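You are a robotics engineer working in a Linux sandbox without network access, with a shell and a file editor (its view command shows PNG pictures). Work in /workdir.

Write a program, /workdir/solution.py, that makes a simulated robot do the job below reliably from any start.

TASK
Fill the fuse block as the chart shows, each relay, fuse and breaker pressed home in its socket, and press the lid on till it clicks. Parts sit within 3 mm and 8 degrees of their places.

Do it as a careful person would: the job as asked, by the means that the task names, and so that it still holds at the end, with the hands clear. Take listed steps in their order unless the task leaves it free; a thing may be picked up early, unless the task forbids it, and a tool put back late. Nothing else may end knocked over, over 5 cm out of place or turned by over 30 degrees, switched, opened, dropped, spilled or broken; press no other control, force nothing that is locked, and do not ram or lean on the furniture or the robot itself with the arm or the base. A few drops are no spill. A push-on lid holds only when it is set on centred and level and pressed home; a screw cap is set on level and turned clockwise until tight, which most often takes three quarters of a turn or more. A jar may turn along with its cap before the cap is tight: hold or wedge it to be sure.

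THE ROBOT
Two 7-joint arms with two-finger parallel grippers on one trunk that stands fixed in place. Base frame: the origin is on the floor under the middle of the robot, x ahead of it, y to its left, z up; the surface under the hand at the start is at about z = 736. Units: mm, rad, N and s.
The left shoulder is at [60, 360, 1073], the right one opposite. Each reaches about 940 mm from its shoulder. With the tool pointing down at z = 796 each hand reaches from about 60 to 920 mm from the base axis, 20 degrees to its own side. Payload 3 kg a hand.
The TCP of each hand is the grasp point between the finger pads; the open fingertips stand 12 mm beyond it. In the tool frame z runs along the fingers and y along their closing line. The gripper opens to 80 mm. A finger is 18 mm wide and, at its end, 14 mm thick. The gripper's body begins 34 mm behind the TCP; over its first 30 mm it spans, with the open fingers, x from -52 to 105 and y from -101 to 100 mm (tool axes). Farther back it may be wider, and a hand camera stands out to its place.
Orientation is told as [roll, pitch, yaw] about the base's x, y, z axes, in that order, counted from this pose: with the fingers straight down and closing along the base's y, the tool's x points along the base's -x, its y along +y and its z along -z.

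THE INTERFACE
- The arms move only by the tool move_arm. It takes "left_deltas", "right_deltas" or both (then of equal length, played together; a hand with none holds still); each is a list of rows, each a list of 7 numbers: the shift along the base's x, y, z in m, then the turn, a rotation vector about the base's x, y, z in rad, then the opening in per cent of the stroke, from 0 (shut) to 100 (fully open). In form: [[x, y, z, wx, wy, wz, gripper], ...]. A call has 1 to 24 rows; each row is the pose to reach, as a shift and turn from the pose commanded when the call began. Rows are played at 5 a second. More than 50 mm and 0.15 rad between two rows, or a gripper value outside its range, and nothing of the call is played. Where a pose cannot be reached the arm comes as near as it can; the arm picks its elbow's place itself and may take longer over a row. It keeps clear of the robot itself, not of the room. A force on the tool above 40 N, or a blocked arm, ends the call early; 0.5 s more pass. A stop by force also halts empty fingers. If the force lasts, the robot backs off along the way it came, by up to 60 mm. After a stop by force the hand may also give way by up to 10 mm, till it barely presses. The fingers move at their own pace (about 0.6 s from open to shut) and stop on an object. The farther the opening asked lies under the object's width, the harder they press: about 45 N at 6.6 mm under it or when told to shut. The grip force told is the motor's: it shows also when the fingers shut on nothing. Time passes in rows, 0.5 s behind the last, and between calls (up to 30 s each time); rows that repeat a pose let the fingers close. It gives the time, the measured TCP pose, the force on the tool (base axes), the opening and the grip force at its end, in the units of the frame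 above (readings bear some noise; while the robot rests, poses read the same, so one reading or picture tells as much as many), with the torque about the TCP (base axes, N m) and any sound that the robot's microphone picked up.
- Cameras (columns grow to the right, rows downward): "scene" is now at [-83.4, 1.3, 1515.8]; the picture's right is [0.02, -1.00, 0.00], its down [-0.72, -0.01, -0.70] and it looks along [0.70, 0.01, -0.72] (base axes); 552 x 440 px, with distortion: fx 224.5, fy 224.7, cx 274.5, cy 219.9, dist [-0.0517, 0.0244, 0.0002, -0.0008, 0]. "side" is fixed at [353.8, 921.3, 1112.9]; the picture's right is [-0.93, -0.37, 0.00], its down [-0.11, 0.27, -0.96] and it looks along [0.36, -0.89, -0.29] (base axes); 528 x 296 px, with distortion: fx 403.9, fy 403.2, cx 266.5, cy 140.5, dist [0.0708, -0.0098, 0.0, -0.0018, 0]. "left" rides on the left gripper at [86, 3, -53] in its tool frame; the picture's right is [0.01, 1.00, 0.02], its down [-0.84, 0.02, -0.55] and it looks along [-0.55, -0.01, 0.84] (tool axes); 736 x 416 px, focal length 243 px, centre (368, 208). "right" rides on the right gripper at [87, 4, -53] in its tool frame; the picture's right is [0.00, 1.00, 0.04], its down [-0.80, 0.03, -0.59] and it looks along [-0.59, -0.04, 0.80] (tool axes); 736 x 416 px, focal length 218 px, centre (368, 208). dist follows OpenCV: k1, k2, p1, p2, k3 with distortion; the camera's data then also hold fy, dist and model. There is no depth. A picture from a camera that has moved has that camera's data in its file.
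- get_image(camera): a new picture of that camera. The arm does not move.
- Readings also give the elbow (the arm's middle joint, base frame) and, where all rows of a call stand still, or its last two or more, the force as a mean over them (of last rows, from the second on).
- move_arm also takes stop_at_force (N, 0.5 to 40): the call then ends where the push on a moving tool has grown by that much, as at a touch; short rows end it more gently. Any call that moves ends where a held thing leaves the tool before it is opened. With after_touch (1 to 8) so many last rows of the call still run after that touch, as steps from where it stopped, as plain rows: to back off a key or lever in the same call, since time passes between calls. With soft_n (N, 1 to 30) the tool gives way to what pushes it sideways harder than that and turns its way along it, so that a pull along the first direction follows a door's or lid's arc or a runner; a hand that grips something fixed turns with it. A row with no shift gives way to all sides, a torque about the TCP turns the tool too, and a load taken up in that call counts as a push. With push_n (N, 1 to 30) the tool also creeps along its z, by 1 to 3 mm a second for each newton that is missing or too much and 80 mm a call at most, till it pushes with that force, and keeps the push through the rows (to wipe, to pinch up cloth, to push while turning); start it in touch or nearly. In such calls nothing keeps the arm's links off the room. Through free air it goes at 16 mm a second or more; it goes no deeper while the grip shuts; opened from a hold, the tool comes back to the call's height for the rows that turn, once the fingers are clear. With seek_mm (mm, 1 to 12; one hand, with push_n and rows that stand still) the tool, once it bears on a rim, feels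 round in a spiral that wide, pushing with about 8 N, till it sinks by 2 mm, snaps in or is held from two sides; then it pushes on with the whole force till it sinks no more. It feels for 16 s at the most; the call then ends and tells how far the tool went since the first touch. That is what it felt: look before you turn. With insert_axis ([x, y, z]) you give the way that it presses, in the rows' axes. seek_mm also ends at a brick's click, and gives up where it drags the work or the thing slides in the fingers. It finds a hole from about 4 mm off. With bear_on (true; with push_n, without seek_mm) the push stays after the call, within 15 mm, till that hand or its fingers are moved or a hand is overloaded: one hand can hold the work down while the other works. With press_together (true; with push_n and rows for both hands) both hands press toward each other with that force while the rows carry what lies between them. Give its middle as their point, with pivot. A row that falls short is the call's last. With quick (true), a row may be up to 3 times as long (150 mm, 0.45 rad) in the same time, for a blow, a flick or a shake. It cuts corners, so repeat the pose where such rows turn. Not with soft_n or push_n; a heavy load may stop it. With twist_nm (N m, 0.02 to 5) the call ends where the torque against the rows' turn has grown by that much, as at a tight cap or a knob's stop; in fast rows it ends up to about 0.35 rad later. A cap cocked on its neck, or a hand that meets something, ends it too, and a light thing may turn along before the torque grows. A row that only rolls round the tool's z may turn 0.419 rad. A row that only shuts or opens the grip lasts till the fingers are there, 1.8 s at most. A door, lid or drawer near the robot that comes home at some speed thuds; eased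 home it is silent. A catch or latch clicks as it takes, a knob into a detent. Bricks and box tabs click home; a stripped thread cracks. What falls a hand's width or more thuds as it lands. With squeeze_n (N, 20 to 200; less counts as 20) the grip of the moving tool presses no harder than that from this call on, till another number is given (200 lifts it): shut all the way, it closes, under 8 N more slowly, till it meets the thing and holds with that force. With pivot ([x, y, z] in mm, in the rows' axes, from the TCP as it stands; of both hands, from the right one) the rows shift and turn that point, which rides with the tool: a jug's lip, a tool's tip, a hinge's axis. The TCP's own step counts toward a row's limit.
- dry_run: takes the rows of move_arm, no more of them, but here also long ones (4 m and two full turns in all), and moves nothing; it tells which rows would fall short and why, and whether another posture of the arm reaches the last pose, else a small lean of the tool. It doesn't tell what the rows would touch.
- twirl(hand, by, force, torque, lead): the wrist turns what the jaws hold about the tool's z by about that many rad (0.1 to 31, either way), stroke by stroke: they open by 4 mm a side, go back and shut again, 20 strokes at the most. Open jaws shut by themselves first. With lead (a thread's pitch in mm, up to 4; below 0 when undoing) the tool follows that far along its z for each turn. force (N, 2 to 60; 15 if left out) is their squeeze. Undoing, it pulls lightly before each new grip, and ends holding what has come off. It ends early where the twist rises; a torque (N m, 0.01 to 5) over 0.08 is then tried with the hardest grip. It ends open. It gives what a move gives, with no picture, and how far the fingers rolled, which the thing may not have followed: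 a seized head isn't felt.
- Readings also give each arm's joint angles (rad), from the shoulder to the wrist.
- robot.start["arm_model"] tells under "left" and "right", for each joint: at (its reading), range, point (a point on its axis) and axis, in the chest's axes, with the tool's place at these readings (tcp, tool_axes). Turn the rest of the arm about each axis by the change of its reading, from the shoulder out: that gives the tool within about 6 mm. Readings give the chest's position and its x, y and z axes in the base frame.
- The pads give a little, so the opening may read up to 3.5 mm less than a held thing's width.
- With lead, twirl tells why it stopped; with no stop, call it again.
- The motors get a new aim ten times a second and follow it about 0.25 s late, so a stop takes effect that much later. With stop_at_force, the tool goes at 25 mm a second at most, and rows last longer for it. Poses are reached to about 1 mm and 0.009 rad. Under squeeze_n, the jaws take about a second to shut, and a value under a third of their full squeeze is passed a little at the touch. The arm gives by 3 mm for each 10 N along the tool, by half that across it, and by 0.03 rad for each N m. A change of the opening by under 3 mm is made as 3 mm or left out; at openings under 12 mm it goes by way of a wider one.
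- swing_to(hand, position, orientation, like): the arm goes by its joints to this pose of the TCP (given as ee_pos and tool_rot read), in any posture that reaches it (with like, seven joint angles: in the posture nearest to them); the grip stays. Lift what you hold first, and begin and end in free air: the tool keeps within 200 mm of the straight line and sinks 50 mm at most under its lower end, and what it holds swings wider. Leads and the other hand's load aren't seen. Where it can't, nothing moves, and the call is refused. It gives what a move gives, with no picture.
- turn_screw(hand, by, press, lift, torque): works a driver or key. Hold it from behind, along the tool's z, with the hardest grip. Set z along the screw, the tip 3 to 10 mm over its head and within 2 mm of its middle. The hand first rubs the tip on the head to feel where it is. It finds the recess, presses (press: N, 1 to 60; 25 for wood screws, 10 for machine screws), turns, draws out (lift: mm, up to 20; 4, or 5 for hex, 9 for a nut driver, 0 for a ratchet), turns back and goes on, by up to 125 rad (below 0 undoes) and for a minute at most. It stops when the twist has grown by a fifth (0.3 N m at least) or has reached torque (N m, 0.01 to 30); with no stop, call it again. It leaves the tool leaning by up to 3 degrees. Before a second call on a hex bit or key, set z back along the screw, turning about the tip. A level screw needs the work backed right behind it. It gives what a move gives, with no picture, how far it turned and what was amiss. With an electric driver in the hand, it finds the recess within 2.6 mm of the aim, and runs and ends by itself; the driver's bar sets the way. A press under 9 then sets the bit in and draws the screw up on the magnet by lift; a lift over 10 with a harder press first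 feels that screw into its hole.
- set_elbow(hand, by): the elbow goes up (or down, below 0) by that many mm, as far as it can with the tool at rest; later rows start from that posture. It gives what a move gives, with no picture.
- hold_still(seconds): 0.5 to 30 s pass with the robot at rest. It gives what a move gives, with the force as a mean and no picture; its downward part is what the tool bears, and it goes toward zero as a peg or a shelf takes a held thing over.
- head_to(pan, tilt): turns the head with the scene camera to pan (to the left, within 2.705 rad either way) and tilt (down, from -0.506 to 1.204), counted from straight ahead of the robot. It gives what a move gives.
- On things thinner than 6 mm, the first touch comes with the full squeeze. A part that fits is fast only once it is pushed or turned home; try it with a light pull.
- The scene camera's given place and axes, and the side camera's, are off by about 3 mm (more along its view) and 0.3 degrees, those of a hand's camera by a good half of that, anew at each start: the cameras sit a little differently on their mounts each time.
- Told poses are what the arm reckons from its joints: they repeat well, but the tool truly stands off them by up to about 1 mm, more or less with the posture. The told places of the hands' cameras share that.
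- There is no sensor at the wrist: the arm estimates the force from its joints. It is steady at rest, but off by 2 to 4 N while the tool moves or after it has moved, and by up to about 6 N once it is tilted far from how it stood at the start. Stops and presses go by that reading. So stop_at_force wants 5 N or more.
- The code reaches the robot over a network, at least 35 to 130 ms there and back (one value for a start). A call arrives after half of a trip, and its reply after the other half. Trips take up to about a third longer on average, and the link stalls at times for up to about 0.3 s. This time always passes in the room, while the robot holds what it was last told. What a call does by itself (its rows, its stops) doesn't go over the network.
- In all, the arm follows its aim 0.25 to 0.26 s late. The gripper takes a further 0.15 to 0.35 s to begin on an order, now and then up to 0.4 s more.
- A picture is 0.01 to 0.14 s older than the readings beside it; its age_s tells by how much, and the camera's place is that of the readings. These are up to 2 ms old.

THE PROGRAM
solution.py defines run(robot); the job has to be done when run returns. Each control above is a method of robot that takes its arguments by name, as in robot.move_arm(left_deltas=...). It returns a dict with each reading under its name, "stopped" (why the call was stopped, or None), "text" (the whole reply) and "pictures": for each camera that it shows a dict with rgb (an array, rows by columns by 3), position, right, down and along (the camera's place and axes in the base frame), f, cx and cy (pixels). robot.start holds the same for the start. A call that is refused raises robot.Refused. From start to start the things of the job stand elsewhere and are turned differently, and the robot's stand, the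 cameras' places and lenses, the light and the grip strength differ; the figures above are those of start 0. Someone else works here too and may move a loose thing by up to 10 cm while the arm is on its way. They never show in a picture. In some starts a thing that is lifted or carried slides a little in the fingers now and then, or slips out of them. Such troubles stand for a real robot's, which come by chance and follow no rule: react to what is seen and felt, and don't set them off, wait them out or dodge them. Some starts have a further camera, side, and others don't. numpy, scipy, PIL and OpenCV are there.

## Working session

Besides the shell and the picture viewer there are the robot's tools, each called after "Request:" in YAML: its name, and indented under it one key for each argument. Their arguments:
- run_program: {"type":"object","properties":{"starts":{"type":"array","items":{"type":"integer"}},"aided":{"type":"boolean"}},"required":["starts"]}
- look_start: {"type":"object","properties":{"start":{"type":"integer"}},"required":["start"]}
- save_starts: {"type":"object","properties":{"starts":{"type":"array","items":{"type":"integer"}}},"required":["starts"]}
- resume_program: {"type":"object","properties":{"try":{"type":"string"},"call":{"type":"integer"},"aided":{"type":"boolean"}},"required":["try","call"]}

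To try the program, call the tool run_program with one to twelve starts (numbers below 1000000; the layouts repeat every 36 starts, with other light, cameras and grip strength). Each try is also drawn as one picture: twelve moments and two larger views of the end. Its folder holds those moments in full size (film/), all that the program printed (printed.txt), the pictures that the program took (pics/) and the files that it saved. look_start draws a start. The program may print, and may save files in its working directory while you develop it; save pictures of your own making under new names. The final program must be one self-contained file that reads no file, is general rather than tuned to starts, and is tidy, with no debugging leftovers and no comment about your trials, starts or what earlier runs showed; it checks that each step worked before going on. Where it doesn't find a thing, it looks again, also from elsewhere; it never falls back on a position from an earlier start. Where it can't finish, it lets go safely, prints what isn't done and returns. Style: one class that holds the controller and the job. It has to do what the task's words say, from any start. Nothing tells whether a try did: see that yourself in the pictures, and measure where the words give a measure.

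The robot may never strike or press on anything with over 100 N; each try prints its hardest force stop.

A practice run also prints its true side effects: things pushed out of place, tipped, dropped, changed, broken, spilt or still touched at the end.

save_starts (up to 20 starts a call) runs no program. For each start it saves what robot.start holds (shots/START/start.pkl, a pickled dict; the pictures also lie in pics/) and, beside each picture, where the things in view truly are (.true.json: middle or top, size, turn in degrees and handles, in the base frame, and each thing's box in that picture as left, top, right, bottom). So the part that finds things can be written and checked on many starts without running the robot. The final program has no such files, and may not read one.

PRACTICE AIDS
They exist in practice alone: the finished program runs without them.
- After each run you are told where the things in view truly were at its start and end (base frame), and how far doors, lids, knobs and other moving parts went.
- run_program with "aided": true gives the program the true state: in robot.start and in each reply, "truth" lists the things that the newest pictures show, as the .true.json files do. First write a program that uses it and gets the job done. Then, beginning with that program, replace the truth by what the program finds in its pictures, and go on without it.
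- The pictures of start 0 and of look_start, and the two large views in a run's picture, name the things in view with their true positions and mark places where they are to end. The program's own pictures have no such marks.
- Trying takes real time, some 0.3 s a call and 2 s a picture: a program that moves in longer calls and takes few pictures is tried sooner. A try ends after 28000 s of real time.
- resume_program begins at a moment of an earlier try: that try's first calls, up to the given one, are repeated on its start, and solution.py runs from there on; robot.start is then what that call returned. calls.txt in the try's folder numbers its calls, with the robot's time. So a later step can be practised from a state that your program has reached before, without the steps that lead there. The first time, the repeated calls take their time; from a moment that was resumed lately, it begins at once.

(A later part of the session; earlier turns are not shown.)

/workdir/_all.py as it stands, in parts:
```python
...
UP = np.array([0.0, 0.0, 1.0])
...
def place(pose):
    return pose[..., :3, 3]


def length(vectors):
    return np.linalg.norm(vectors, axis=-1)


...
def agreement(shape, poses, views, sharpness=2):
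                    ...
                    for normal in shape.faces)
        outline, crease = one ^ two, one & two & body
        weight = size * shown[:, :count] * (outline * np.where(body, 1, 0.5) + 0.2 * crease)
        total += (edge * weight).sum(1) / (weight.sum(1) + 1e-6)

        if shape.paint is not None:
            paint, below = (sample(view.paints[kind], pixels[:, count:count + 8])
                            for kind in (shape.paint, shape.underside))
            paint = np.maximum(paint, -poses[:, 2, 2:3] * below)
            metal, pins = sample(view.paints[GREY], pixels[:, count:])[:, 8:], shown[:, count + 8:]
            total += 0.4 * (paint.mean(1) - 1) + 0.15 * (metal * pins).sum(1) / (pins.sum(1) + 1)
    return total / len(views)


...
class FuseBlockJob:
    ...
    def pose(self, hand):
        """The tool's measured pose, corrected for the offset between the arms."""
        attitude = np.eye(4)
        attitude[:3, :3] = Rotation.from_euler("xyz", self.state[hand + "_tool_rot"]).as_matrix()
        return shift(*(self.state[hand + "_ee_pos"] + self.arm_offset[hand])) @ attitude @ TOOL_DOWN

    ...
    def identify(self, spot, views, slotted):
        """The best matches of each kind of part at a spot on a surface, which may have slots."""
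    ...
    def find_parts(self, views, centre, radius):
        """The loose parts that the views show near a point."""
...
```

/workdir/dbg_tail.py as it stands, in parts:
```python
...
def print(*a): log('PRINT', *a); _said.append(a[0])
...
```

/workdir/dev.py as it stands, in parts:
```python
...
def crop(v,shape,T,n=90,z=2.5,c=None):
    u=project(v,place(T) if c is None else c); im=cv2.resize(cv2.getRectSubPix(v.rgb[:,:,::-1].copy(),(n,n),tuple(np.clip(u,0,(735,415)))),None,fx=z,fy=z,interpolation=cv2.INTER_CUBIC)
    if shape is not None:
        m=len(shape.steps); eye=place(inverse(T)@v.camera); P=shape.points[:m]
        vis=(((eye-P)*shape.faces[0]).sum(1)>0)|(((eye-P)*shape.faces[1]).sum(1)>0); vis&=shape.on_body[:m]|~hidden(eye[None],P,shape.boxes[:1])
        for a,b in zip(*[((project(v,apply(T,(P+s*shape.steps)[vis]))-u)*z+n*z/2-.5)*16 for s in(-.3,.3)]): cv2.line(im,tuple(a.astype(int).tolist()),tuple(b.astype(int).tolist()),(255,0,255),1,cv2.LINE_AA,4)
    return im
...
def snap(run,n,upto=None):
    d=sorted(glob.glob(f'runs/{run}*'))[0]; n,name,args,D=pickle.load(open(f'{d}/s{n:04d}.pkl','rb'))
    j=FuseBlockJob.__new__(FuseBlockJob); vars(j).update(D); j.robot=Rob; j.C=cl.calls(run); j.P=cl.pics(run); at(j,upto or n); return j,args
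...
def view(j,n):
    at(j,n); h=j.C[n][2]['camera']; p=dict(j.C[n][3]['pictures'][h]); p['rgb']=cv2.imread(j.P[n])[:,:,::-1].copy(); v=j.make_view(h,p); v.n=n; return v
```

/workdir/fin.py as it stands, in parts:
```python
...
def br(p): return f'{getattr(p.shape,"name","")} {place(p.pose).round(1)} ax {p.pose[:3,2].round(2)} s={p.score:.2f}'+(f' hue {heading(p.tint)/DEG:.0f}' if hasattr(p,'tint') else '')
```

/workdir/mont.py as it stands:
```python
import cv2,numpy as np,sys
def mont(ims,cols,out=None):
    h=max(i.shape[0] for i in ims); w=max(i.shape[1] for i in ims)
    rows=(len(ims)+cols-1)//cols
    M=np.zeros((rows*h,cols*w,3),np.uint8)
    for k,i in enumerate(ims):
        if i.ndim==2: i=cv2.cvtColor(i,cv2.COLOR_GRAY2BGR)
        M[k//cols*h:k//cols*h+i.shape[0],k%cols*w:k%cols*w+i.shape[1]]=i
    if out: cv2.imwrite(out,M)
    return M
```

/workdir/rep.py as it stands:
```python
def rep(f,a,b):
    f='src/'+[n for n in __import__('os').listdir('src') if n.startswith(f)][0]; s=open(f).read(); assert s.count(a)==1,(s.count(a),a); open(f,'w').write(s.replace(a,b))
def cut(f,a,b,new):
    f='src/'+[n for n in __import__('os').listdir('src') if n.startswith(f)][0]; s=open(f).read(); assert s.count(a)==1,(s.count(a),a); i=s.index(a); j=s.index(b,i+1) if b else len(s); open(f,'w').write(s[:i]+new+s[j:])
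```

```bash
cd /workdir && for d in runs/056_*; do echo == $d; wc -l $d/log.txt; done; grep -v "move_arm\|swing_to\|get_image\|hold_still" runs/056_start2933/log.txt | cut -c1-210 | sed -n 1,120p
```

```text
== runs/056_start2673
131 runs/056_start2673/log.txt
== runs/056_start2822
156 runs/056_start2822/log.txt
== runs/056_start2933
143 runs/056_start2933/log.txt
== runs/056_start2971
129 runs/056_start2971/log.txt
     0 #0 attempt 0
     0 #0  find_block 0
    51 #43   calibrate [<n=6>, <n=10>, <n=14> +7] -> None  (14.2s)
         ground [687.5  61.9 748. ] 6.858704180303446 0.9363752203486599 {'left': array([-0.1,  0.6, -0.3]), 'right': array([ 0.1, -0.6,  0.3])} {'left': array([78., 73., 73.]), 'right': array([79., 79., 75.])}
     0 #0 attempt -> True  (18.0s)
    51 #43 attempt 0
    51 #43  read_chart 0 -> None  (3.8s)
          [('f', 2, 1.0), ('f', 129, 1.0), ('f', -140, 1.0), ('b', 113, 1.0), ('f', 54, 1.0), ('f', 29, 1.0), ('f', 129, 1.0), ('b', 123, 1.0)]
    51 #43 attempt -> True  (3.8s)
    76 #48 survey 250 0
   111 #69  find_holder left [<n=6>, <n=10>, <n=14> +17] -> <shape [617.7 310.8 748. ] ax[0.0, 0.0, 1.0] score=0.56>  (0.1s)
   111 #69  find_holder right [<n=6>, <n=10>, <n=14> +17] -> <shape [ 678.4 -196.   748. ] ax[0.0, 0.0, 1.0] score=0.73>  (0.1s)
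   111 #69  find_lid [<n=6>, <n=10>, <n=14> +17] -> <lid [ 846.7 -336.3  767.9] ax[0.0, 0.0, 1.0] score=0.47>  (0.9s)
          <lid [ 846.7 -336.3  767.9] ax[0.0, 0.0, 1.0] score=0.47>
          <fuse [588.8 -53.  751.5] ax[0.16, 0.99, 0.05] hue 26/0.65 score=0.78>
          <fuse [ 543.  -282.3  751.5] ax[0.3, 0.95, 0.05] hue 123/0.44 score=0.76>
          <fuse [ 587.4 -150.   751.5] ax[-0.72, -0.69, 0.05] hue -140/0.61 score=0.76>
          <fuse [545.    2.4 751.5] ax[0.02, -1.0, 0.05] hue -0/0.68 score=0.73>
          <fuse [821.1 -98.4 751.5] ax[0.35, -0.93, 0.05] hue 52/0.70 score=0.70>
          <small relay [837.2 -20.  754.8] ax[-0.26, 0.97, 0.0] hue 64/0.02 score=0.65>
          <small relay [825.2 110.4 754.8] ax[0.38, -0.92, 0.0] hue 74/0.02 score=0.63>
          <small relay [499.7 318.1 754.8] ax[-0.98, 0.22, 0.0] hue 94/0.02 score=0.62>
          <large relay [754.8 207.  760.9] ax[-0.24, -0.97, 0.0] hue 15/0.07 score=0.62>
          <fuse [791.2 -24.5 751.5] ax[0.95, -0.29, 0.05] hue 125/0.55 score=0.61>
          <large relay [796.7  53.6 760.9] ax[1.0, -0.05, 0.0] hue 22/0.08 score=0.56>
          <large relay [527.5  78.  760.9] ax[-0.51, 0.86, 0.0] hue 27/0.06 score=0.53>
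          <breaker [ 608.8 -191.4  752.9] ax[-0.99, -0.14, -0.02] hue 79/0.01 score=0.52>
          <small relay [538.4 179.2 754.8] ax[0.74, -0.68, 0.0] hue 92/0.01 score=0.50>
          <breaker [ 750.5 -148.   752.9] ax[0.85, -0.53, -0.02] hue 47/0.02 score=0.47>
   111 #69 attempt
   111 #69  inspect [ 608.8 -191.4  752.9] 155 50 -> [<breaker [ 608.2 -191.7  752.9] ax[-0.99, -0.14, -0.02] hue 77/0.01 score=0.58>, <fuse [ 586.6 -149.2  751.5] ax[-0.72, -0.69, 0.05] hue -138/0.50 score=0.8
         ~circuit breaker d=[0.  0.2 0. ] tilt 91
   146 #73  advance <breaker [ 608.2 -191.7  752.9] ax[-0.99, -0.14, -0.02] hue 77/0.01 score=0.58> <breaker [647.4  30.6 799.6] ax[0.0, 0.0, 1.0] hue 113/1.00>
   146 #73   pick <breaker [ 608.2 -191.7  752.9] ax[-0.99, -0.14, -0.02] hue 77/0.01 score=0.58> <right [ 617.4 -190.3  762.8] z[-0.15, -0.02, -0.99] purpose=pass width=26.40 play=13>
   154 #77    take right <> [ 608.2 -191.7  752.9] 26.40 -> True 26.9 (0.0s)
   158 #80   lay_down right <breaker [647.4  30.6 799.6] ax[0.0, 0.0, 1.0] hue 113/1.00>
   158 #80   lay_down RAISED the breaker slipped out of the right hand
   165 #85   attempt left
   165 #85   attempt -> True  (0.0s)
   165 #85   attempt right
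   165 #85   attempt -> True  (0.0s)
   146 #73  advance RAISED the breaker slipped out of the right hand
SAB RuntimeError('the breaker slipped out of the right hand')
   165 #85  attempt left
   165 #85  attempt -> True  (0.0s)
   165 #85  attempt right
   165 #85  attempt -> True  (0.0s)
   111 #69 attempt -> True  (1.8s)
   165 #85 attempt
   165 #85  inspect [ 750.5 -148.   752.9] 155 50 -> []  (1.7s)
SAB IndexError('list index out of range')
   172 #90  attempt left
   172 #90  attempt -> True  (0.0s)
   172 #90  attempt right
   172 #90  attempt -> True  (0.0s)
   165 #85 attempt -> True  (1.7s)
   172 #90 attempt
   172 #90  inspect [545.    2.4 751.5] 155 50 -> [<fuse [545.3   2.3 751.5] ax[0.01, -1.0, 0.05] hue 0/0.72 score=0.88>]  (0.8s)
         
   181 #95  advance <fuse [545.3   2.3 751.5] ax[0.01, -1.0, 0.05] hue 0/0.72 score=0.88> <fuse [733.9  41.  797.4] ax[0.0, 0.0, 1.0] hue 1/1.00>
   181 #95   pick <fuse [545.3   2.3 751.5] ax[0.01, -1.0, 0.05] hue 0/0.72 score=0.88> <left [545.2  10.6 763. ] z[0.0, -0.22, -0.97] purpose=pass width=27.20 play=13>
   188 #99    take left <> [545.3   2.3 751.5] 27.20 -> True 25.9 (0.0s)
   192 #102   lay_down left <fuse [733.9  41.  797.4] ax[0.0, 0.0, 1.0] hue 1/1.00>
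   204 #109  inspect [536.4   0.1 752.1] 155 50 -> [<fuse [536.7   0.1 751.5] ax[-1.0, -0.0, 0.05] hue 0/0.68 score=0.82>]  (0.6s)
         
   208 #113  advance <fuse [536.7   0.1 751.5] ax[-1.0, -0.0, 0.05] hue 0/0.68 score=0.82> <fuse [733.9  41.  797.4] ax[0.0, 0.0, 1.0] hue 1/1.00>
   208 #113   pick <fuse [536.7   0.1 751.5] ax[-1.0, -0.0, 0.05] hue 0/0.68 score=0.82> <left [537.2   0.1 761.8] z[-0.05, -0.0, -1.0] purpose=move width=27.20 play=13>
   215 #117    take left <> [536.7   0.1 751.5] 27.20 -> True 26.2 (0.0s)
   220 #120   lay_down left <fuse [733.9  41.  797.4] ax[0.0, 0.0, 1.0] hue 1/1.00>
   230 #127  inspect [509.9  -0.1 752. ] 155 50 -> [<fuse [509.8   0.8 751.5] ax[-1.0, 0.0, 0.05] hue -1/0.71 score=0.81>]  (0.9s)
         
   238 #132  advance <fuse [509.8   0.8 751.5] ax[-1.0, 0.0, 0.05] hue -1/0.71 score=0.81> <fuse [733.9  41.  797.4] ax[0.0, 0.0, 1.0] hue 1/1.00>
   238 #132   pick <fuse [509.8   0.8 751.5] ax[-1.0, 0.0, 0.05] hue -1/0.71 score=0.81> <left [510.4   0.8 761.8] z[-0.05, 0.0, -1.0] purpose=move width=27.20 play=13>
   251 #137    take left <> [509.8   0.8 751.5] 27.20 -> True 26.4 (0.0s)
   255 #140   lay_down left <fuse [733.9  41.  797.4] ax[0.0, 0.0, 1.0] hue 1/1.00>
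   172 #90 attempt -> True  (3.1s)
RECOVER
   267 #147 attempt <breaker [519.  -75.2 768. ] ax[0.0, 0.0, 1.0] hue 113/1.00 score=None>
   267 #147  inspect [519.  -75.2 768. ] 155 50 -> [<breaker [519.2 -75.4 760.3] ax[-0.0, 0.0, -1.0] hue 18/0.47 score=0.46>]  (0.7s)
         
   277 #152  inspect [519.  -75.2 768. ] 260 170 -> [<breaker [519.4 -74.6 760.3] ax[-0.0, 0.0, -1.0] hue 19/0.45 score=0.48>, <fuse [589.3 -52.2 751.5] ax[0.15, 0.99, 0.05] hue 27/0.69 score=0.79>, <fuse [ 587
         
   267 #147 attempt -> True  (2.7s)
   281 #156 attempt <breaker [519.4 -74.6 760.3] ax[-0.0, 0.0, -1.0] hue 19/0.45 score=0.48>
   281 #156  inspect [519.4 -74.6 760.3] 170 50 -> [<breaker [519.  -75.2 760.3] ax[-0.0, 0.0, -1.0] hue 17/0.47 score=0.50>]  (0.9s)
         
   286 #160  advance <breaker [519.  -75.2 760.3] ax[-0.0, 0.0, -1.0] hue 17/0.47 score=0.50> <breaker [647.4  30.6 799.6] ax[0.0, 0.0, 1.0] hue 113/1.00>
   286 #160   pick <breaker [519.  -75.2 760.3] ax[-0.0, 0.0, -1.0] hue 17/0.47 score=0.50> <right [518.5 -71.9 764.3] z[0.1, -0.64, -0.77] purpose=move width=9.00 play=13>
   293 #164    take right <> [519.  -75.2 760.3] 9.00 -> True 10.1 (0.0s)
   297 #167   lay_down right <breaker [647.4  30.6 799.6] ax[0.0, 0.0, 1.0] hue 113/1.00>
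   281 #156 attempt -> True  (1.1s)
   312 #174 attempt <breaker [535.6   0.4 766.3] ax[0.87, 0.0, -0.5] hue 113/1.00 score=None>
   312 #174  inspect [535.6   0.4 766.3] 155 50 -> [<breaker [528.9   0.1 760.3] ax[0.0, 0.0, -1.0] hue 30/0.09 score=0.42>]  (1.0s)
         ~circuit breaker d=[9.9 0.1 4.3] tilt 91
   318 #179  inspect [535.6   0.4 766.3] 260 170 -> [<breaker [529.2   0.1 760.3] ax[0.0, -0.0, -1.0] hue 27/0.12 score=0.46>, <fuse [589.2 -53.  751.5] ax[0.16, 0.99, 0.05] hue 24/0.64 score=0.71>, <large rela
         ~circuit breaker d=[10.2  0.1  4.3] tilt 91
   312 #174 attempt -> True  (12.3s)
   322 #183 attempt <breaker [529.2   0.1 760.3] ax[0.0, -0.0, -1.0] hue 27/0.12 score=0.46>
   322 #183  inspect [529.2   0.1 760.3] 170 50 -> [<breaker [524.6   0.4 760.3] ax[-0.0, 0.0, -1.0] hue 74/0.02 score=0.42>]  (1.0s)
         ~circuit breaker d=[5.6 0.4 4.3] tilt 91
   322 #183 attempt -> True  (1.0s)
   336 #187 attempt <breaker [524.6   0.4 760.3] ax[-0.0, 0.0, -1.0] hue 74/0.02 score=0.42>
   336 #187  inspect [524.6   0.4 760.3] 185 50 -> [<breaker [524.3   0.1 760.3] ax[-0.0, 0.0, -1.0] hue 28/0.07 score=0.44>]  (0.9s)
         ~circuit breaker d=[5.3 0.1 4.3] tilt 91
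   340 #191  advance <breaker [524.3   0.1 760.3] ax[-0.0, 0.0, -1.0] hue 28/0.07 score=0.44> <breaker [647.4  30.6 799.6] ax[0.0, 0.0, 1.0] hue 113/1.00>
   340 #191   pick <breaker [524.3   0.1 760.3] ax[-0.0, 0.0, -1.0] hue 28/0.07 score=0.44> <left [527.6   0.1 764.3] z[-0.64, 0.0, -0.77] purpose=move width=9.00 play=13>
   348 #195    take left <> [524.3   0.1 760.3] 9.00 -> True 9.4 (0.0s)
   352 #198   lay_down left <breaker [647.4  30.6 799.6] ax[0.0, 0.0, 1.0] hue 113/1.00>
   336 #187 attempt -> True  (1.2s)
   365 #205 attempt <breaker [510.1 -24.2 773. ] ax[0.86, -0.0, -0.5] hue 113/1.00 score=None>
   365 #205  inspect [510.1 -24.2 773. ] 155 50 -> [<breaker [538.6 -23.4 760.3] ax[-0.0, -0.0, -1.0] hue 20/0.43 score=0.40>]  (1.2s)
         ~circuit breaker d=[5.6 0.6 4.3] tilt 91
   372 #210  inspect [510.1 -24.2 773. ] 260 170 -> [<breaker [538.9 -23.3 760.3] ax[-0.0, 0.0, -1.0] hue 21/0.27 score=0.38>, <fuse [589.5 -52.5 751.5] ax[0.16, 0.99, 0.05] hue 27/0.70 score=0.83>, <large rela
         ~circuit breaker d=[5.9 0.7 4.3] tilt 91
   365 #205 attempt -> True  (5.3s)
   376 #214 attempt <breaker [538.9 -23.3 760.3] ax[-0.0, 0.0, -1.0] hue 21/0.27 score=0.38>
   376 #214  inspect [538.9 -23.3 760.3] 155 50 -> [<breaker [539.1 -23.7 761.9] ax[1.0, -0.0, 0.0] hue 140/0.01 score=0.39>, <fuse [589.2 -52.8 751.5] ax[0.16, 0.99, 0.05] hue 26/0.73 score=0.83>]  (1.4s)
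         ~circuit breaker d=[ 0.2  0.3 -0.1] tilt 91
   383 #218  advance <breaker [539.1 -23.7 761.9] ax[1.0, -0.0, 0.0] hue 140/0.01 score=0.39> <breaker [647.4  30.6 799.6] ax[0.0, 0.0, 1.0] hue 113/1.00>
   383 #218   pick <breaker [539.1 -23.7 761.9] ax[1.0, -0.0, 0.0] hue 140/0.01 score=0.39> <right [527.1 -23.6 763.3] z[0.17, -0.0, -0.98] purpose=pass width=9.00 play=13>
```

```bash
cd /workdir && for d in runs/056_start2673 runs/056_start2822 runs/056_start2971; do echo == $d; grep "inspect \|TRUE\|RECOVER\|SAB\|~\|RAISED\|purpose" $d/log.txt | sed 's/hue [^ ]* //g; s/\[\[.*\]\]//' | sed 's/pick <.*purpose/pick /' | cut -c1-150; done; cat dev.py | head -60
```

```text
== runs/056_start2673
   118 #69  inspect [589.5  -2.7 754.4] 155 50 -> [<breaker [588.   -1.7 746.2] ax[-0.47, -0.88, -0.02] score=0.68>]  (1.0s)
         ~circuit breaker d=[-1.2  0.6 -0.7] tilt 91
   152 #73   pick =move width=26.40 play=13>
   178 #87  inspect [ 510.2 -149.9  747.4] 155 50 -> [<breaker [ 510.4 -150.4  746.2] ax[-1.0, 0.01, -0.02] score=0.70>]  (0.8s)
         ~circuit breaker d=[ 0.3  0.6 -0.7] tilt 91
   184 #91   pick =pass width=26.40 play=13>
   211 #105  inspect [ 486.  -174.9  747.3] 155 50 -> [<breaker [ 486.  -174.9  746.2] ax[-1.0, 0.0, -0.02] score=0.62>]  (0.8s)
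         ~circuit breaker d=[-0.   0.  -0.7] tilt 91
   215 #109   pick =pass width=26.40 play=13>
   240 #123  inspect [504.   86.  746.2] 155 50 -> [<breaker [504.1  85.8 746.2] ax[0.93, -0.36, -0.02] score=0.71>]  (0.7s)
         ~circuit breaker d=[-0.5 -0.  -0.7] tilt 91
   249 #128   pick =pass width=26.40 play=13>
   274 #142  inspect [535.6  74.6 746.8] 155 50 -> [<breaker [535.9  74.6 746.2] ax[1.0, 0.01, -0.02] score=0.58>]  (0.7s)
         ~circuit breaker d=[-0.  -0.5 -0.7] tilt 91
   277 #146   pick =pass width=26.40 play=13>
   300 #160  inspect [535.3  74.8 747.5] 155 50 -> [<breaker [535.5  74.9 746.2] ax[1.0, -0.0, -0.02] score=0.59>]  (0.7s)
         ~circuit breaker d=[-0.5 -0.1 -0.7] tilt 91
   303 #164   pick =pass width=26.40 play=13>
   326 #178  inspect [435.9  91.7 744.8] 155 50 -> [<fuse [436.3  92.1 744.8] ax[0.97, -0.23, 0.05] score=0.83>]  (0.8s)
         ~yellow fuse d=[ 0.5  0.5 -0.6] tilt 87
   330 #182   pick =pass width=27.20 play=13>
   355 #196  inspect [535.3  25.9 746.4] 155 50 -> [<fuse [535.   26.2 744.8] ax[1.0, -0.01, 0.05] score=0.85>, <fuse [475.1  23.4 744.8] ax[0.73, -0.
         ~yellow fuse d=[ 0.   0.2 -0.6] tilt 87
   362 #202   pick =pass width=27.20 play=13>
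   385 #216  inspect [534.4   0.1 746.2] 155 50 -> [<fuse [534.5   0.7 744.8] ax[1.0, 0.01, 0.05] score=0.81>, <fuse [489.5 -44.3 744.8] ax[-0.57, -0.
         ~yellow fuse d=[-0.4  0.7 -0.6] tilt 87
   392 #221   pick =pass width=27.20 play=13>
RECOVER
   421 #236  inspect [534.9 -98.8 747.1] 155 50 -> [<breaker [534.9 -99.3 746.2] ax[1.0, -0.02, -0.02] score=0.59>]  (0.7s)
         ~circuit breaker d=[-1.   0.8 -0.7] tilt 91
   428 #241   pick =pass width=26.40 play=13>
         in hand <breaker [ 0.6  0.  11.1] ax[0.01, 0.0, -1.0] width=9.00> ~circuit breaker d=[ 0.3  0.1 -0.2] tilt 1
   480 #268  inspect [ 485.2 -199.9  746.7] 155 50 -> [<breaker [ 484.9 -200.   746.2] ax[-1.0, -0.0, -0.02] score=0.66>]  (0.9s)
         ~circuit breaker d=[-0.2  0.1 -0.7] tilt 91
   487 #273   pick =pass width=26.40 play=13>
         in hand <breaker [-0.2 -0.  10.3] ax[-0.0, 0.0, -1.0] width=9.00> ~circuit breaker d=[ 0.7  0.3 -0.2] tilt 0
== runs/056_start2822
         <lid [ 832.  -312.1  755.4] ax[0.0, 0.0, 1.0] score=0.59> ~fuse block lid d=[ 0.  -0.1 -6.6] tilt 0
   146 #73  inspect [ 508.3 -195.5  739.5] 155 50 -> [<breaker [ 508.8 -195.5  739.5] ax[-0.79, 0.62, -0.02] score=0.64>]  (1.1s)
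         ~circuit breaker d=[-0.2  0.6  0.6] tilt 91
   183 #77   pick =pass width=28.10 play=13>
   208 #91  inspect [ 461.  -125.3  739.9] 155 50 -> [<breaker [ 461.1 -125.3  739.5] ax[-1.0, 0.01, -0.02] score=0.65>]  (1.1s)
         ~circuit breaker d=[ 0.5 -0.4  0.6] tilt 91
   212 #95   pick =pass width=28.10 play=13>
   236 #109  inspect [ 460.  -125.2  740.4] 155 50 -> [<breaker [ 459.6 -125.2  739.5] ax[-1.0, 0.0, -0.02] score=0.70>]  (1.0s)
         ~circuit breaker d=[-0.1  0.8  0.6] tilt 91
   241 #113   pick =pass width=28.10 play=13>
   265 #127  inspect [742.4 -76.3 739.5] 155 50 -> [<breaker [739.2 -73.6 739.5] ax[0.78, -0.62, -0.02] score=0.67>, <fuse [800.4 -85.9 738. ] ax[-0.3
         ~circuit breaker d=[-0.7  0.3  0.6] tilt 91
   270 #131   pick =pass width=28.10 play=13>
   303 #146  inspect [485.  -75.2 741. ] 155 50 -> [<breaker [485.8 -74.9 739.5] ax[1.0, -0.02, -0.02] score=0.71>]  (0.8s)
         ~circuit breaker d=[-0.5  1.2  0.6] tilt 91
   310 #151   pick =pass width=28.10 play=13>
   335 #165  inspect [484.9 -74.5 753.5] 155 50 -> [<breaker [486.5 -75.2 739.5] ax[1.0, -0.01, -0.02] score=0.66>]  (1.1s)
         ~circuit breaker d=[ 0.2 -0.1  0.6] tilt 91
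   339 #169   pick =pass width=28.10 play=13>
   361 #183  inspect [482.3  64.2 738. ] 155 50 -> [<fuse [482.3  63.8 738. ] ax[0.62, -0.78, 0.05] score=0.91>]  (0.7s)
         ~yellow fuse d=[ 0.4  0.7 -0.3] tilt 87
   368 #188   pick =pass width=28.90 play=13>
   395 #202  inspect [485.3  74.5 738.8] 155 50 -> [<fuse [485.6  74.7 738. ] ax[1.0, -0.01, 0.05] score=0.87>]  (0.7s)
         ~yellow fuse d=[ 0.3 -0.3 -0.3] tilt 87
   398 #206   pick =pass width=28.90 play=13>
   421 #220  inspect [510.5  49.9 738.9] 155 50 -> [<fuse [510.6  50.1 738. ] ax[1.0, 0.0, 0.05] score=0.85>]  (0.7s)
         ~yellow fuse d=[ 0.3  0.1 -0.3] tilt 87
   424 #224   pick =pass width=28.90 play=13>
RECOVER
   447 #238  inspect [509.9 -24.9 741.3] 155 50 -> [<breaker [510.  -24.2 739.5] ax[1.0, 0.02, -0.02] score=0.69>]  (0.8s)
         ~circuit breaker d=[-0.4  0.6  0.6] tilt 91
   453 #243   pick =pass width=28.10 play=13>
   453 #243   pick RAISED the breaker slipped out of the right hand
   453 #243  advance RAISED the breaker slipped out of the right hand
   468 #251  inspect [ 459.7 -175.4  739.8] 155 50 -> [<breaker [ 459.6 -176.   739.5] ax[-1.0, -0.02, -0.02] score=0.80>]  (0.8s)
         ~circuit breaker d=[0.9 0.2 0.6] tilt 91
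   471 #255   pick =pass width=28.10 play=13>
         in hand <breaker [-0.  0. 12.] ax[0.0, 0.0, -1.0] width=9.56> ~circuit breaker d=[ 0.1  0.4 -0.2] tilt 0
   522 #281  inspect [499.4 -24.3 754.2] 170 50 -> [<breaker [537.3 -33.4 739.5] ax[-0.8, -0.59, -0.02] score=0.71>]  (0.9s)
         ~circuit breaker d=[0.4 0.3 0.6] tilt 91
   529 #286   pick =move width=28.10 play=13>
   554 #300  inspect [ 460.  -125.   740.7] 155 50 -> [<breaker [ 460.  -125.2  739.5] ax[-1.0, 0.01, -0.02] score=0.78>]  (0.8s)
         ~circuit breaker d=[ 0.3 -0.3  0.6] tilt 91
   557 #304   pick =pass width=28.10 play=13>
         in hand <breaker [ 0.5  0.  10.7] ax[0.0, -0.0, -1.0] width=9.56> ~circuit breaker d=[ 0.2 -0.5 -0.9] tilt 1
== runs/056_start2971
   116 #69  inspect [ 445.7 -242.4  746.8] 155 50 -> [<breaker [ 445.4 -243.9  746.8] ax[-0.04, 1.0, -0.02] score=0.65>]  (0.8s)
         ~circuit breaker d=[-0.4  0.3  0.9] tilt 91
   151 #73   pick =pass width=26.00 play=13>
   180 #87  inspect [ 409.9 -249.9  748.7] 155 50 -> [<breaker [ 409.7 -250.   746.8] ax[-1.0, 0.0, -0.02] score=0.65>]  (0.8s)
         ~circuit breaker d=[ 0.5 -0.   0.9] tilt 91
   186 #91   pick =pass width=26.00 play=13>
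   214 #105  inspect [ 410.5 -250.3  747.4] 155 50 -> [<breaker [ 410.3 -250.3  746.8] ax[-1.0, 0.01, -0.02] score=0.67>]  (0.8s)
         ~circuit breaker d=[ 0.1 -0.3  0.9] tilt 91
   221 #109   pick =pass width=26.00 play=13>
   248 #123  inspect [ 508.7 -121.   746.8] 155 50 -> [<breaker [ 508.9 -121.   746.8] ax[-0.37, -0.93, -0.02] score=0.65>, <fuse [456.6 -93.2 745.4] 
         ~circuit breaker d=[1.1 0.5 0.9] tilt 91
   252 #127   pick =pass width=26.00 play=13>
   281 #141  inspect [459.7 -25.5 748.1] 155 50 -> [<breaker [460.1 -25.7 746.8] ax[1.0, -0.02, -0.02] score=0.55>]  (0.9s)
         ~circuit breaker d=[ 0.2 -0.6  0.9] tilt 91
   284 #145   pick =pass width=26.00 play=13>
   306 #159  inspect [460.1 -25.  748.2] 155 50 -> [<breaker [459.8 -26.  746.8] ax[1.0, -0.0, -0.02] score=0.59>]  (0.8s)
         ~circuit breaker d=[-0.1 -0.   0.9] tilt 91
   309 #163   pick =pass width=26.00 play=13>
   332 #177  inspect [456.6 -92.6 745.4] 155 50 -> [<fuse [456.1 -93.5 745.4] ax[-0.97, 0.24, 0.05] score=0.82>]  (0.8s)
         ~orange fuse d=[0.8 0.1 0.1] tilt 87
   336 #181   pick =pass width=26.70 play=13>
   361 #195  inspect [435.7 -74.7 746.8] 155 50 -> [<fuse [435.3 -74.9 745.4] ax[-1.0, 0.02, 0.05] score=0.91>]  (0.7s)
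         ~orange fuse d=[0.1 0.  0.1] tilt 87
   365 #199   pick =move width=26.70 play=13>
   388 #213  inspect [435.2 -49.4 746.5] 155 50 -> [<fuse [435.  -49.3 745.4] ax[-1.0, -0.0, 0.05] score=0.87>]  (0.8s)
         ~orange fuse d=[-0.2 -0.3  0.1] tilt 87
   391 #217   pick =move width=26.70 play=13>
RECOVER
   415 #231  inspect [434.4 125.6 747.4] 155 50 -> [<breaker [434.7 125.2 746.8] ax[1.0, -0.02, -0.02] score=0.55>]  (1.0s)
         ~circuit breaker d=[-0.1  0.3  0.9] tilt 91
   423 #236   pick =pass width=26.00 play=13>
         in hand <breaker [-0.3  0.  10.5] ax[0.01, -0.0, -1.0] width=8.84> ~circuit breaker d=[-0.1  0.1 -0.6] tilt 1
   475 #263  inspect [ 460.1 -199.8  747.5] 155 50 -> [<breaker [ 460.  -200.   746.8] ax[-1.0, 0.01, -0.02] score=0.70>]  (1.1s)
         ~circuit breaker d=[-0.1 -0.1  0.9] tilt 91
   478 #267   pick =pass width=26.00 play=13>
         in hand <breaker [ 0.7 -0.  10.5] ax[-0.0, 0.0, -1.0] width=8.84> ~circuit breaker d=[ 0.1  0.2 -0.4] tilt 0
import os; os.environ['OMP_NUM_THREADS']=os.environ['OPENBLAS_NUM_THREADS']='1'
import pickle,time,sys,ds,glob
_s=''.join(open(f).read() for f in sorted(glob.glob('src/*.py')))
if not os.path.exists('_all.py') or open('_all.py').read()!=_s: open('_all.py','w').write(_s)
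from _all import *
from mont import mont
np.set_printoptions(precision=2,suppress=True,linewidth=200); cv2.setNumThreads(1)
def setup(s):
    log,truth,_=ds.load(s); log=[e for e in log if e[1]!='scene']
    class R: start=pickle.load(open(f'shots/{s}/start.pkl','rb'))
    j=FuseBlockJob(R); V=[]
    for e in log: j.state=e[2]; V.append(j.make_view(e[1],e[3])); V[-1].tag=e[0]
    j.calibrate([v for v in V if v.tag=='cal'])
    for v in V: j.correct(v); develop(v,j.neutral[v.hand])
    return j,V,truth
def kind(t): return [n for n in('lid','chart',*PARTS) if n in t['name']][0]
def crop(v,shape,T,n=90,z=2.5,c=None):
    u=project(v,place(T) if c is None else c); im=cv2.resize(cv2.getRectSubPix(v.rgb[:,:,::-1].copy(),(n,n),tuple(np.clip(u,0,(735,415)))),None,fx=z,fy=z,interpolation=cv2.INTER_CUBIC)
    if shape is not None:
        m=len(shape.steps); eye=place(inverse(T)@v.camera); P=shape.points[:m]
        vis=(((eye-P)*shape.faces[0]).sum(1)>0)|(((eye-P)*shape.faces[1]).sum(1)>0); vis&=shape.on_body[:m]|~hidden(eye[None],P,shape.boxes[:1])
        for a,b in zip(*[((project(v,apply(T,(P+s*shape.steps)[vis]))-u)*z+n*z/2-.5)*16 for s in(-.3,.3)]): cv2.line(im,tuple(a.astype(int).tolist()),tuple(b.astype(int).tolist()),(255,0,255),1,cv2.LINE_AA,4)
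    return im
import cl
class Rob:
    class Refused(Exception): pass
def snap(run,n,upto=None):
    d=sorted(glob.glob(f'runs/{run}*'))[0]; n,name,args,D=pickle.load(open(f'{d}/s{n:04d}.pkl','rb'))
    j=FuseBlockJob.__new__(FuseBlockJob); vars(j).update(D); j.robot=Rob; j.C=cl.calls(run); j.P=cl.pics(run); at(j,upto or n); return j,args
def at(j,n):
    while j.C[n][1]=='get_image': n-=1
    j.state=j.C[n][3]
def view(j,n):
    at(j,n); h=j.C[n][2]['camera']; p=dict(j.C[n][3]['pictures'][h]); p['rgb']=cv2.imread(j.P[n])[:,:,::-1].copy(); v=j.make_view(h,p); v.n=n; return v
```

```bash
cd /workdir && ls runs/056_start2933/s*.pkl | tr '\n' ' ' | sed 's/runs.056_start2933.//g'; cat t58.py; cat > t62.py <<'E'
from dev import *
j,a=snap('056_start2933',147)
N=[n for n in sorted(j.P) if n>147 and j.C[n][1]=='get_image']; print(N)
B=[s.shape for s in j.sockets if s.shape.name=='breaker'][0]
ims=[]
for n in N:
    v=view(j,n); c=np.array([519,-75,762.]) if n<174 else np.array([524,0,762.]) if n<205 else np.array([538,-23.5,762.])
    ims.append(crop(v,None,None,90,2.2,c))
cv2.imwrite('/tmp/o.png',np.vstack([np.hstack((ims+[ims[0]*0]*7)[i:i+7]) for i in range(0,len(ims),7)]))
E
python t62.py
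```

```text
s0000.pkl s0043.pkl s0048.pkl s0069.pkl s0085.pkl s0090.pkl s0147.pkl s0156.pkl s0174.pkl s0183.pkl s0187.pkl s0205.pkl s0214.pkl s0250.pkl s0251.pkl from dev import *
import re,_all
new=_all.stands_out; extra=[]
def spy(part,points,odd):
    b=odd[covered(points,boxes_of([part])[:1])]; r=new(part,points,odd)
    if r and not np.sum(b-.6)>-3: extra.append((part,b.mean()))
    return r
_all.stands_out=spy
for run in sys.argv[1:]:
    S=[int(s[-8:-4]) for s in sorted(glob.glob(f'runs/{run}/s[0-9]*.pkl'))]; N=0
    for l in open(f'runs/{run}/log.txt'):
        m=re.match(r' *\d+ #(\d+) +inspect \[(.*?)\] (\d+) (\d+) ->',l)
        if not m: continue
        n=int(m[1]); j,_=snap(run,max(s for s in S if s<n)); V=[view(j,k) for k in [k for k in sorted(j.P) if k<=n and j.C[k][1]=='get_image'][-2:]]
        extra.clear(); F=j.find_parts(V,np.array(m[2].split(),float),int(m[4])); N+=1
        for p,o in extra:
            if any(p is q for q in F): print(run,n,p.shape.name,place(p.pose),p.pose[:3,2],round(p.score,2),o.round(2),flush=True)
    print(run,N,'inspections',flush=True)
[150, 152, 154, 156, 158, 160, 177, 179, 181, 183, 185, 187, 189, 191, 208, 210, 212, 214, 216, 218, 239]
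```

View /tmp/o.png

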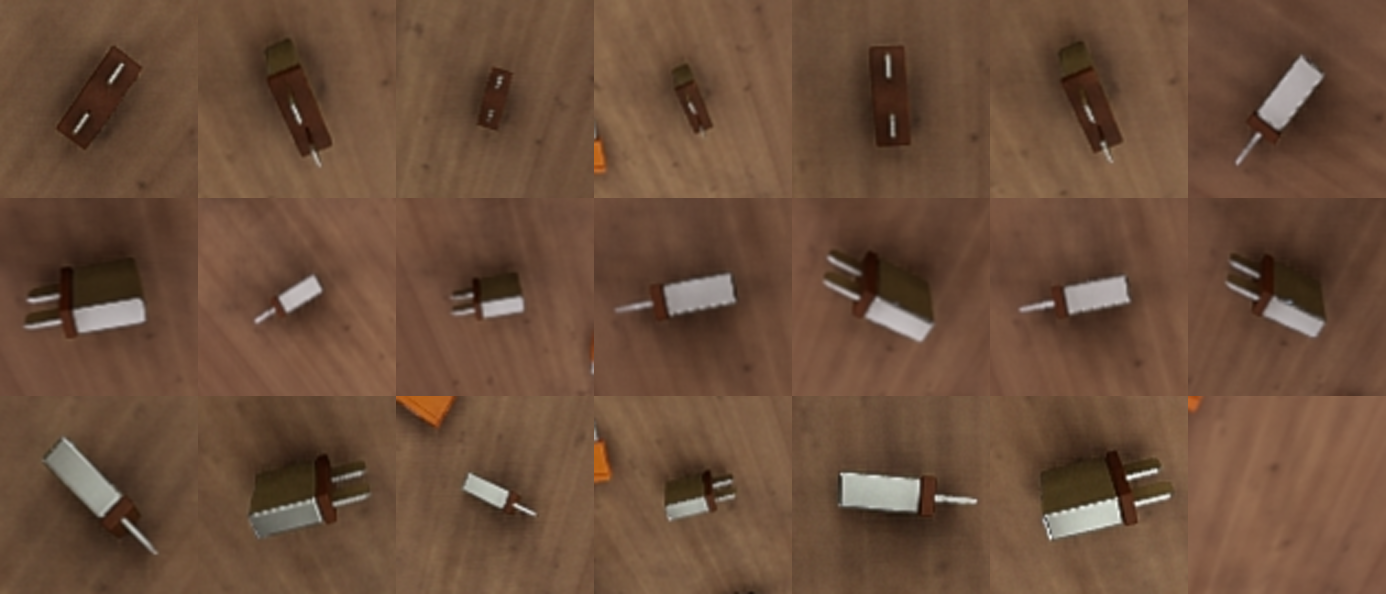

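```bash
cd /workdir && python - <<'E'
from rep import *
rep('20','paint = np.maximum(paint, -poses[:, 2, 2:3] * below)','paint = np.where(poses[:, 2, 2:3] < -0.7, below, paint)')
E
cat > t63.py <<'E'
from dev import *
from fin import br
j,a=snap('056_start2933',147)
N=[n for n in sorted(j.P) if 147<n<220 and j.C[n][1]=='get_image']
for a,b in zip(N[::2],N[1::2]):
    V=[view(j,a),view(j,b)]; c=np.array([519,-75,762.]) if a<174 else np.array([524,0,762.]) if a<205 else np.array([538,-23.5,762.])
    print(a,[br(p) for p in j.find_parts(V,c,50) if length(place(p.pose)-c)<40])
    print('      ',[f'{p.shape.name} {p.pose[2,:3].round(1)} {p.score:.2f}' for p in j.identify(c*(1,1,0)+748*UP,V,False)])
E
python t63.py; python t61.py | grep -v edges | cut -c1-250 | tail -6; tail -25 runs/056_start2933/log.txt | cut -c1-160
```

```text
150 ['breaker [519.2 -75.5 760.3] ax [ 0. -0. -1.] s=0.44 hue 18']
       ['fuse [0. 0. 1.] 0.20', 'breaker [ 0.  0. -1.] 0.44', 'breaker [-0.  0. -1.] 0.37']
154 ['breaker [519.3 -74.8 760.3] ax [ 0. -0. -1.] s=0.45 hue 19']
       ['fuse [0. 0. 1.] 0.24', 'breaker [ 0.  0. -1.] 0.45', 'breaker [ 0.  -0.1 -1. ] 0.36']
158 ['breaker [519.  -75.3 760.3] ax [-0.  0. -1.] s=0.48 hue 17']
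       ['fuse [0. 1. 0.] 0.18', 'breaker [ 0.  0. -1.] 0.48', 'breaker [ 0. -0. -1.] 0.40']
177 ['breaker [524.8   0.2 761.9] ax [1.   0.02 0.  ] s=0.40 hue 137']
       ['large relay [ 0.  0. -1.] -0.13', 'small relay [ 0.  0. -1.] 0.24', 'fuse [0. 1. 0.] 0.11', 'breaker [0. 1. 0.] 0.40', 'breaker [ 0.  1. -0.] 0.32']
181 ['breaker [525.3   0.3 761.9] ax [1.   0.05 0.  ] s=0.43 hue 125']
       ['large relay [-1.  0.  0.] -0.08', 'small relay [ 0.  0. -1.] 0.22', 'fuse [0. 1. 0.] 0.21', 'breaker [0. 1. 0.] 0.43', 'breaker [ 0.  1. -0.] 0.32']
185 ['breaker [524.2   0.3 761.9] ax [1.   0.02 0.  ] s=0.35 hue 73']
       ['large relay [ 0.  0. -1.] -0.12', 'small relay [ 0.  0. -1.] 0.20', 'fuse [0. 1. 0.] 0.10', 'breaker [0. 1. 0.] 0.35', 'breaker [0. 1. 0.] 0.27']
189 ['breaker [524.5   0.1 761.9] ax [1.   0.02 0.  ] s=0.36 hue 69']
       ['large relay [0. 1. 0.] -0.13', 'small relay [ 0.  0. -1.] 0.20', 'fuse [0. 1. 0.] 0.19', 'breaker [0. 1. 0.] 0.36', 'breaker [0. 1. 0.] 0.26']
208 []
       ['large relay [-1.  0.  0.] -0.15', 'small relay [ 0.  0. -1.] 0.19', 'fuse [0. 1. 0.] 0.19', 'breaker [ 0.  0. -1.] 0.28', 'small relay [-0. -0. -1.] 0.12', 'fuse [-0.  1.  0.] 0.13', 'breaker [ 0.  0. -1.] 0.20']
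212 ['breaker [539.6 -23.2 761.9] ax [ 1.   -0.04  0.  ] s=0.35 hue 19']
       ['large relay [0. 1. 0.] -0.12', 'small relay [ 0.  0. -1.] 0.18', 'fuse [0. 1. 0.] 0.20', 'breaker [0. 1. 0.] 0.36', 'breaker [0. 1. 0.] 0.28']
216 ['breaker [539.1 -23.7 761.9] ax [ 1. -0.  0.] s=0.39 hue 140']
       ['large relay [ 0.  0. -1.] -0.12', 'small relay [ 0.  0. -1.] 0.26', 'fuse [0. 1. 0.] 0.14', 'breaker [0. 1. 0.] 0.39', 'small relay [-0.  -0.1 -1. ] 0.21', 'breaker [ 0.  1. -0.] 0.28']
861 883 odd 0.95 [ 611.29 -155.91  751.33] [883, 879, 877]
    ['fuse [ 609.2 -155.   758.3] ax [ 0.  0. -1.] s=0.20', 'breaker [ 609.5 -156.3  760.6] ax [-0. -0. -1.] s=0.31', 'fuse [ 609.8 -155.8  763.5] ax [-0.11  0.1  -0.99] s=0.09', 'breaker [ 609.6 -155.7  761.4] ax [-0.    0.04 -1.  ] s=0.22']
933 952 odd 0.94 [ 611.29 -155.91  751.33] [950, 944, 946]
    ['fuse [ 608.6 -155.5  758.3] ax [ 0.  0. -1.] s=0.23', 'breaker [ 609.  -156.2  760.6] ax [-0. -0. -1.] s=0.36', 'fuse [ 607.9 -155.5  762.5] ax [-0.05 -0.07 -1.  ] s=0.19', 'breaker [ 609.2 -156.5  761.3] ax [ 0.01 -0.01 -1.  ] s=0.27']
986 1005 odd 0.9 [ 608.67 -159.25  751.33] [1003, 999]
    ['large relay [ 620.  -153.6  761.2] ax [-1.   -0.08  0.  ] s=-0.13', 'small relay [ 612.6 -149.4  769. ] ax [0. 0. 1.] s=-0.15', 'fuse [ 609.3 -156.   758.3] ax [-0. -0. -1.] s=0.15', 'breaker [ 609.7 -157.3  760.6] ax [ 0.  0. -1.] s=0.26', 'fu
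   376 #214 attempt <breaker [538.9 -23.3 760.3] ax[-0.0, 0.0, -1.0] hue 21/0.27 score=0.38>
   376 #214  inspect [538.9 -23.3 760.3] 155 50 -> [<breaker [539.1 -23.7 761.9] ax[1.0, -0.0, 0.0] hue 140/0.01 score=0.39>, <fuse [589.2 -52.8 751.5] ax[0.16,
         ~circuit breaker d=[ 0.2  0.3 -0.1] tilt 91
   383 #218  advance <breaker [539.1 -23.7 761.9] ax[1.0, -0.0, 0.0] hue 140/0.01 score=0.39> <breaker [647.4  30.6 799.6] ax[0.0, 0.0, 1.0] hue 113/1.00>
   383 #218   pick <breaker [539.1 -23.7 761.9] ax[1.0, -0.0, 0.0] hue 140/0.01 score=0.39> <right [527.1 -23.6 763.3] z[0.17, -0.0, -0.98] purpose=pass width=9
   392 #222    take right <> [539.1 -23.7 761.9] 9.00 -> True 10.3 (0.0s)
   396 #225   hand_over right [4]
   412 #231    take left <> [540.4   9.9 870.6] 8.99 -> True 8.4 (0.0s)
   419 #235   press_home left <breaker [647.4  30.6 799.6] ax[0.0, 0.0, 1.0] hue 113/1.00>
   426 #238    enter left <breaker [647.4  30.6 799.6] ax[0.0, 0.0, 1.0] hue 113/1.00> [647.6  29.5 814.9]
         in hand <breaker [-1.1 -0.  15.2] ax[-0.0, 0.0, -1.0] width=8.99> ~circuit breaker d=[-0.1  0.7  2.7] tilt 2
      #242 push left 6.0 -> False [648.4  28.7 828.8]
      #243 push left 18.0 -> False [648.7  28.9 827.9]
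      #247 push left 6.0 -> False [647.6  27.8 828.4]
      #248 push left 18.0 -> True [647.6  28.6 817.6]
   426 #238    enter -> True  (0.0s)
   440 #248    bear_down left -> True [647.5  29.2 817.3] (0.0s)
   376 #214 attempt -> True  (1.7s)
PRINT Giving up: breakers left: 1.
   443 #250 attempt left
   443 #250 attempt -> True  (0.0s)
   447 #251 attempt right
   447 #251 attempt -> True  (0.0s)
PRINT Not in place: large relay, large relay, large relay, small relay, small relay, small relay, small relay, fuse, fuse, fuse, fuse, fuse, fuse, breaker, lid
END 446.9
```

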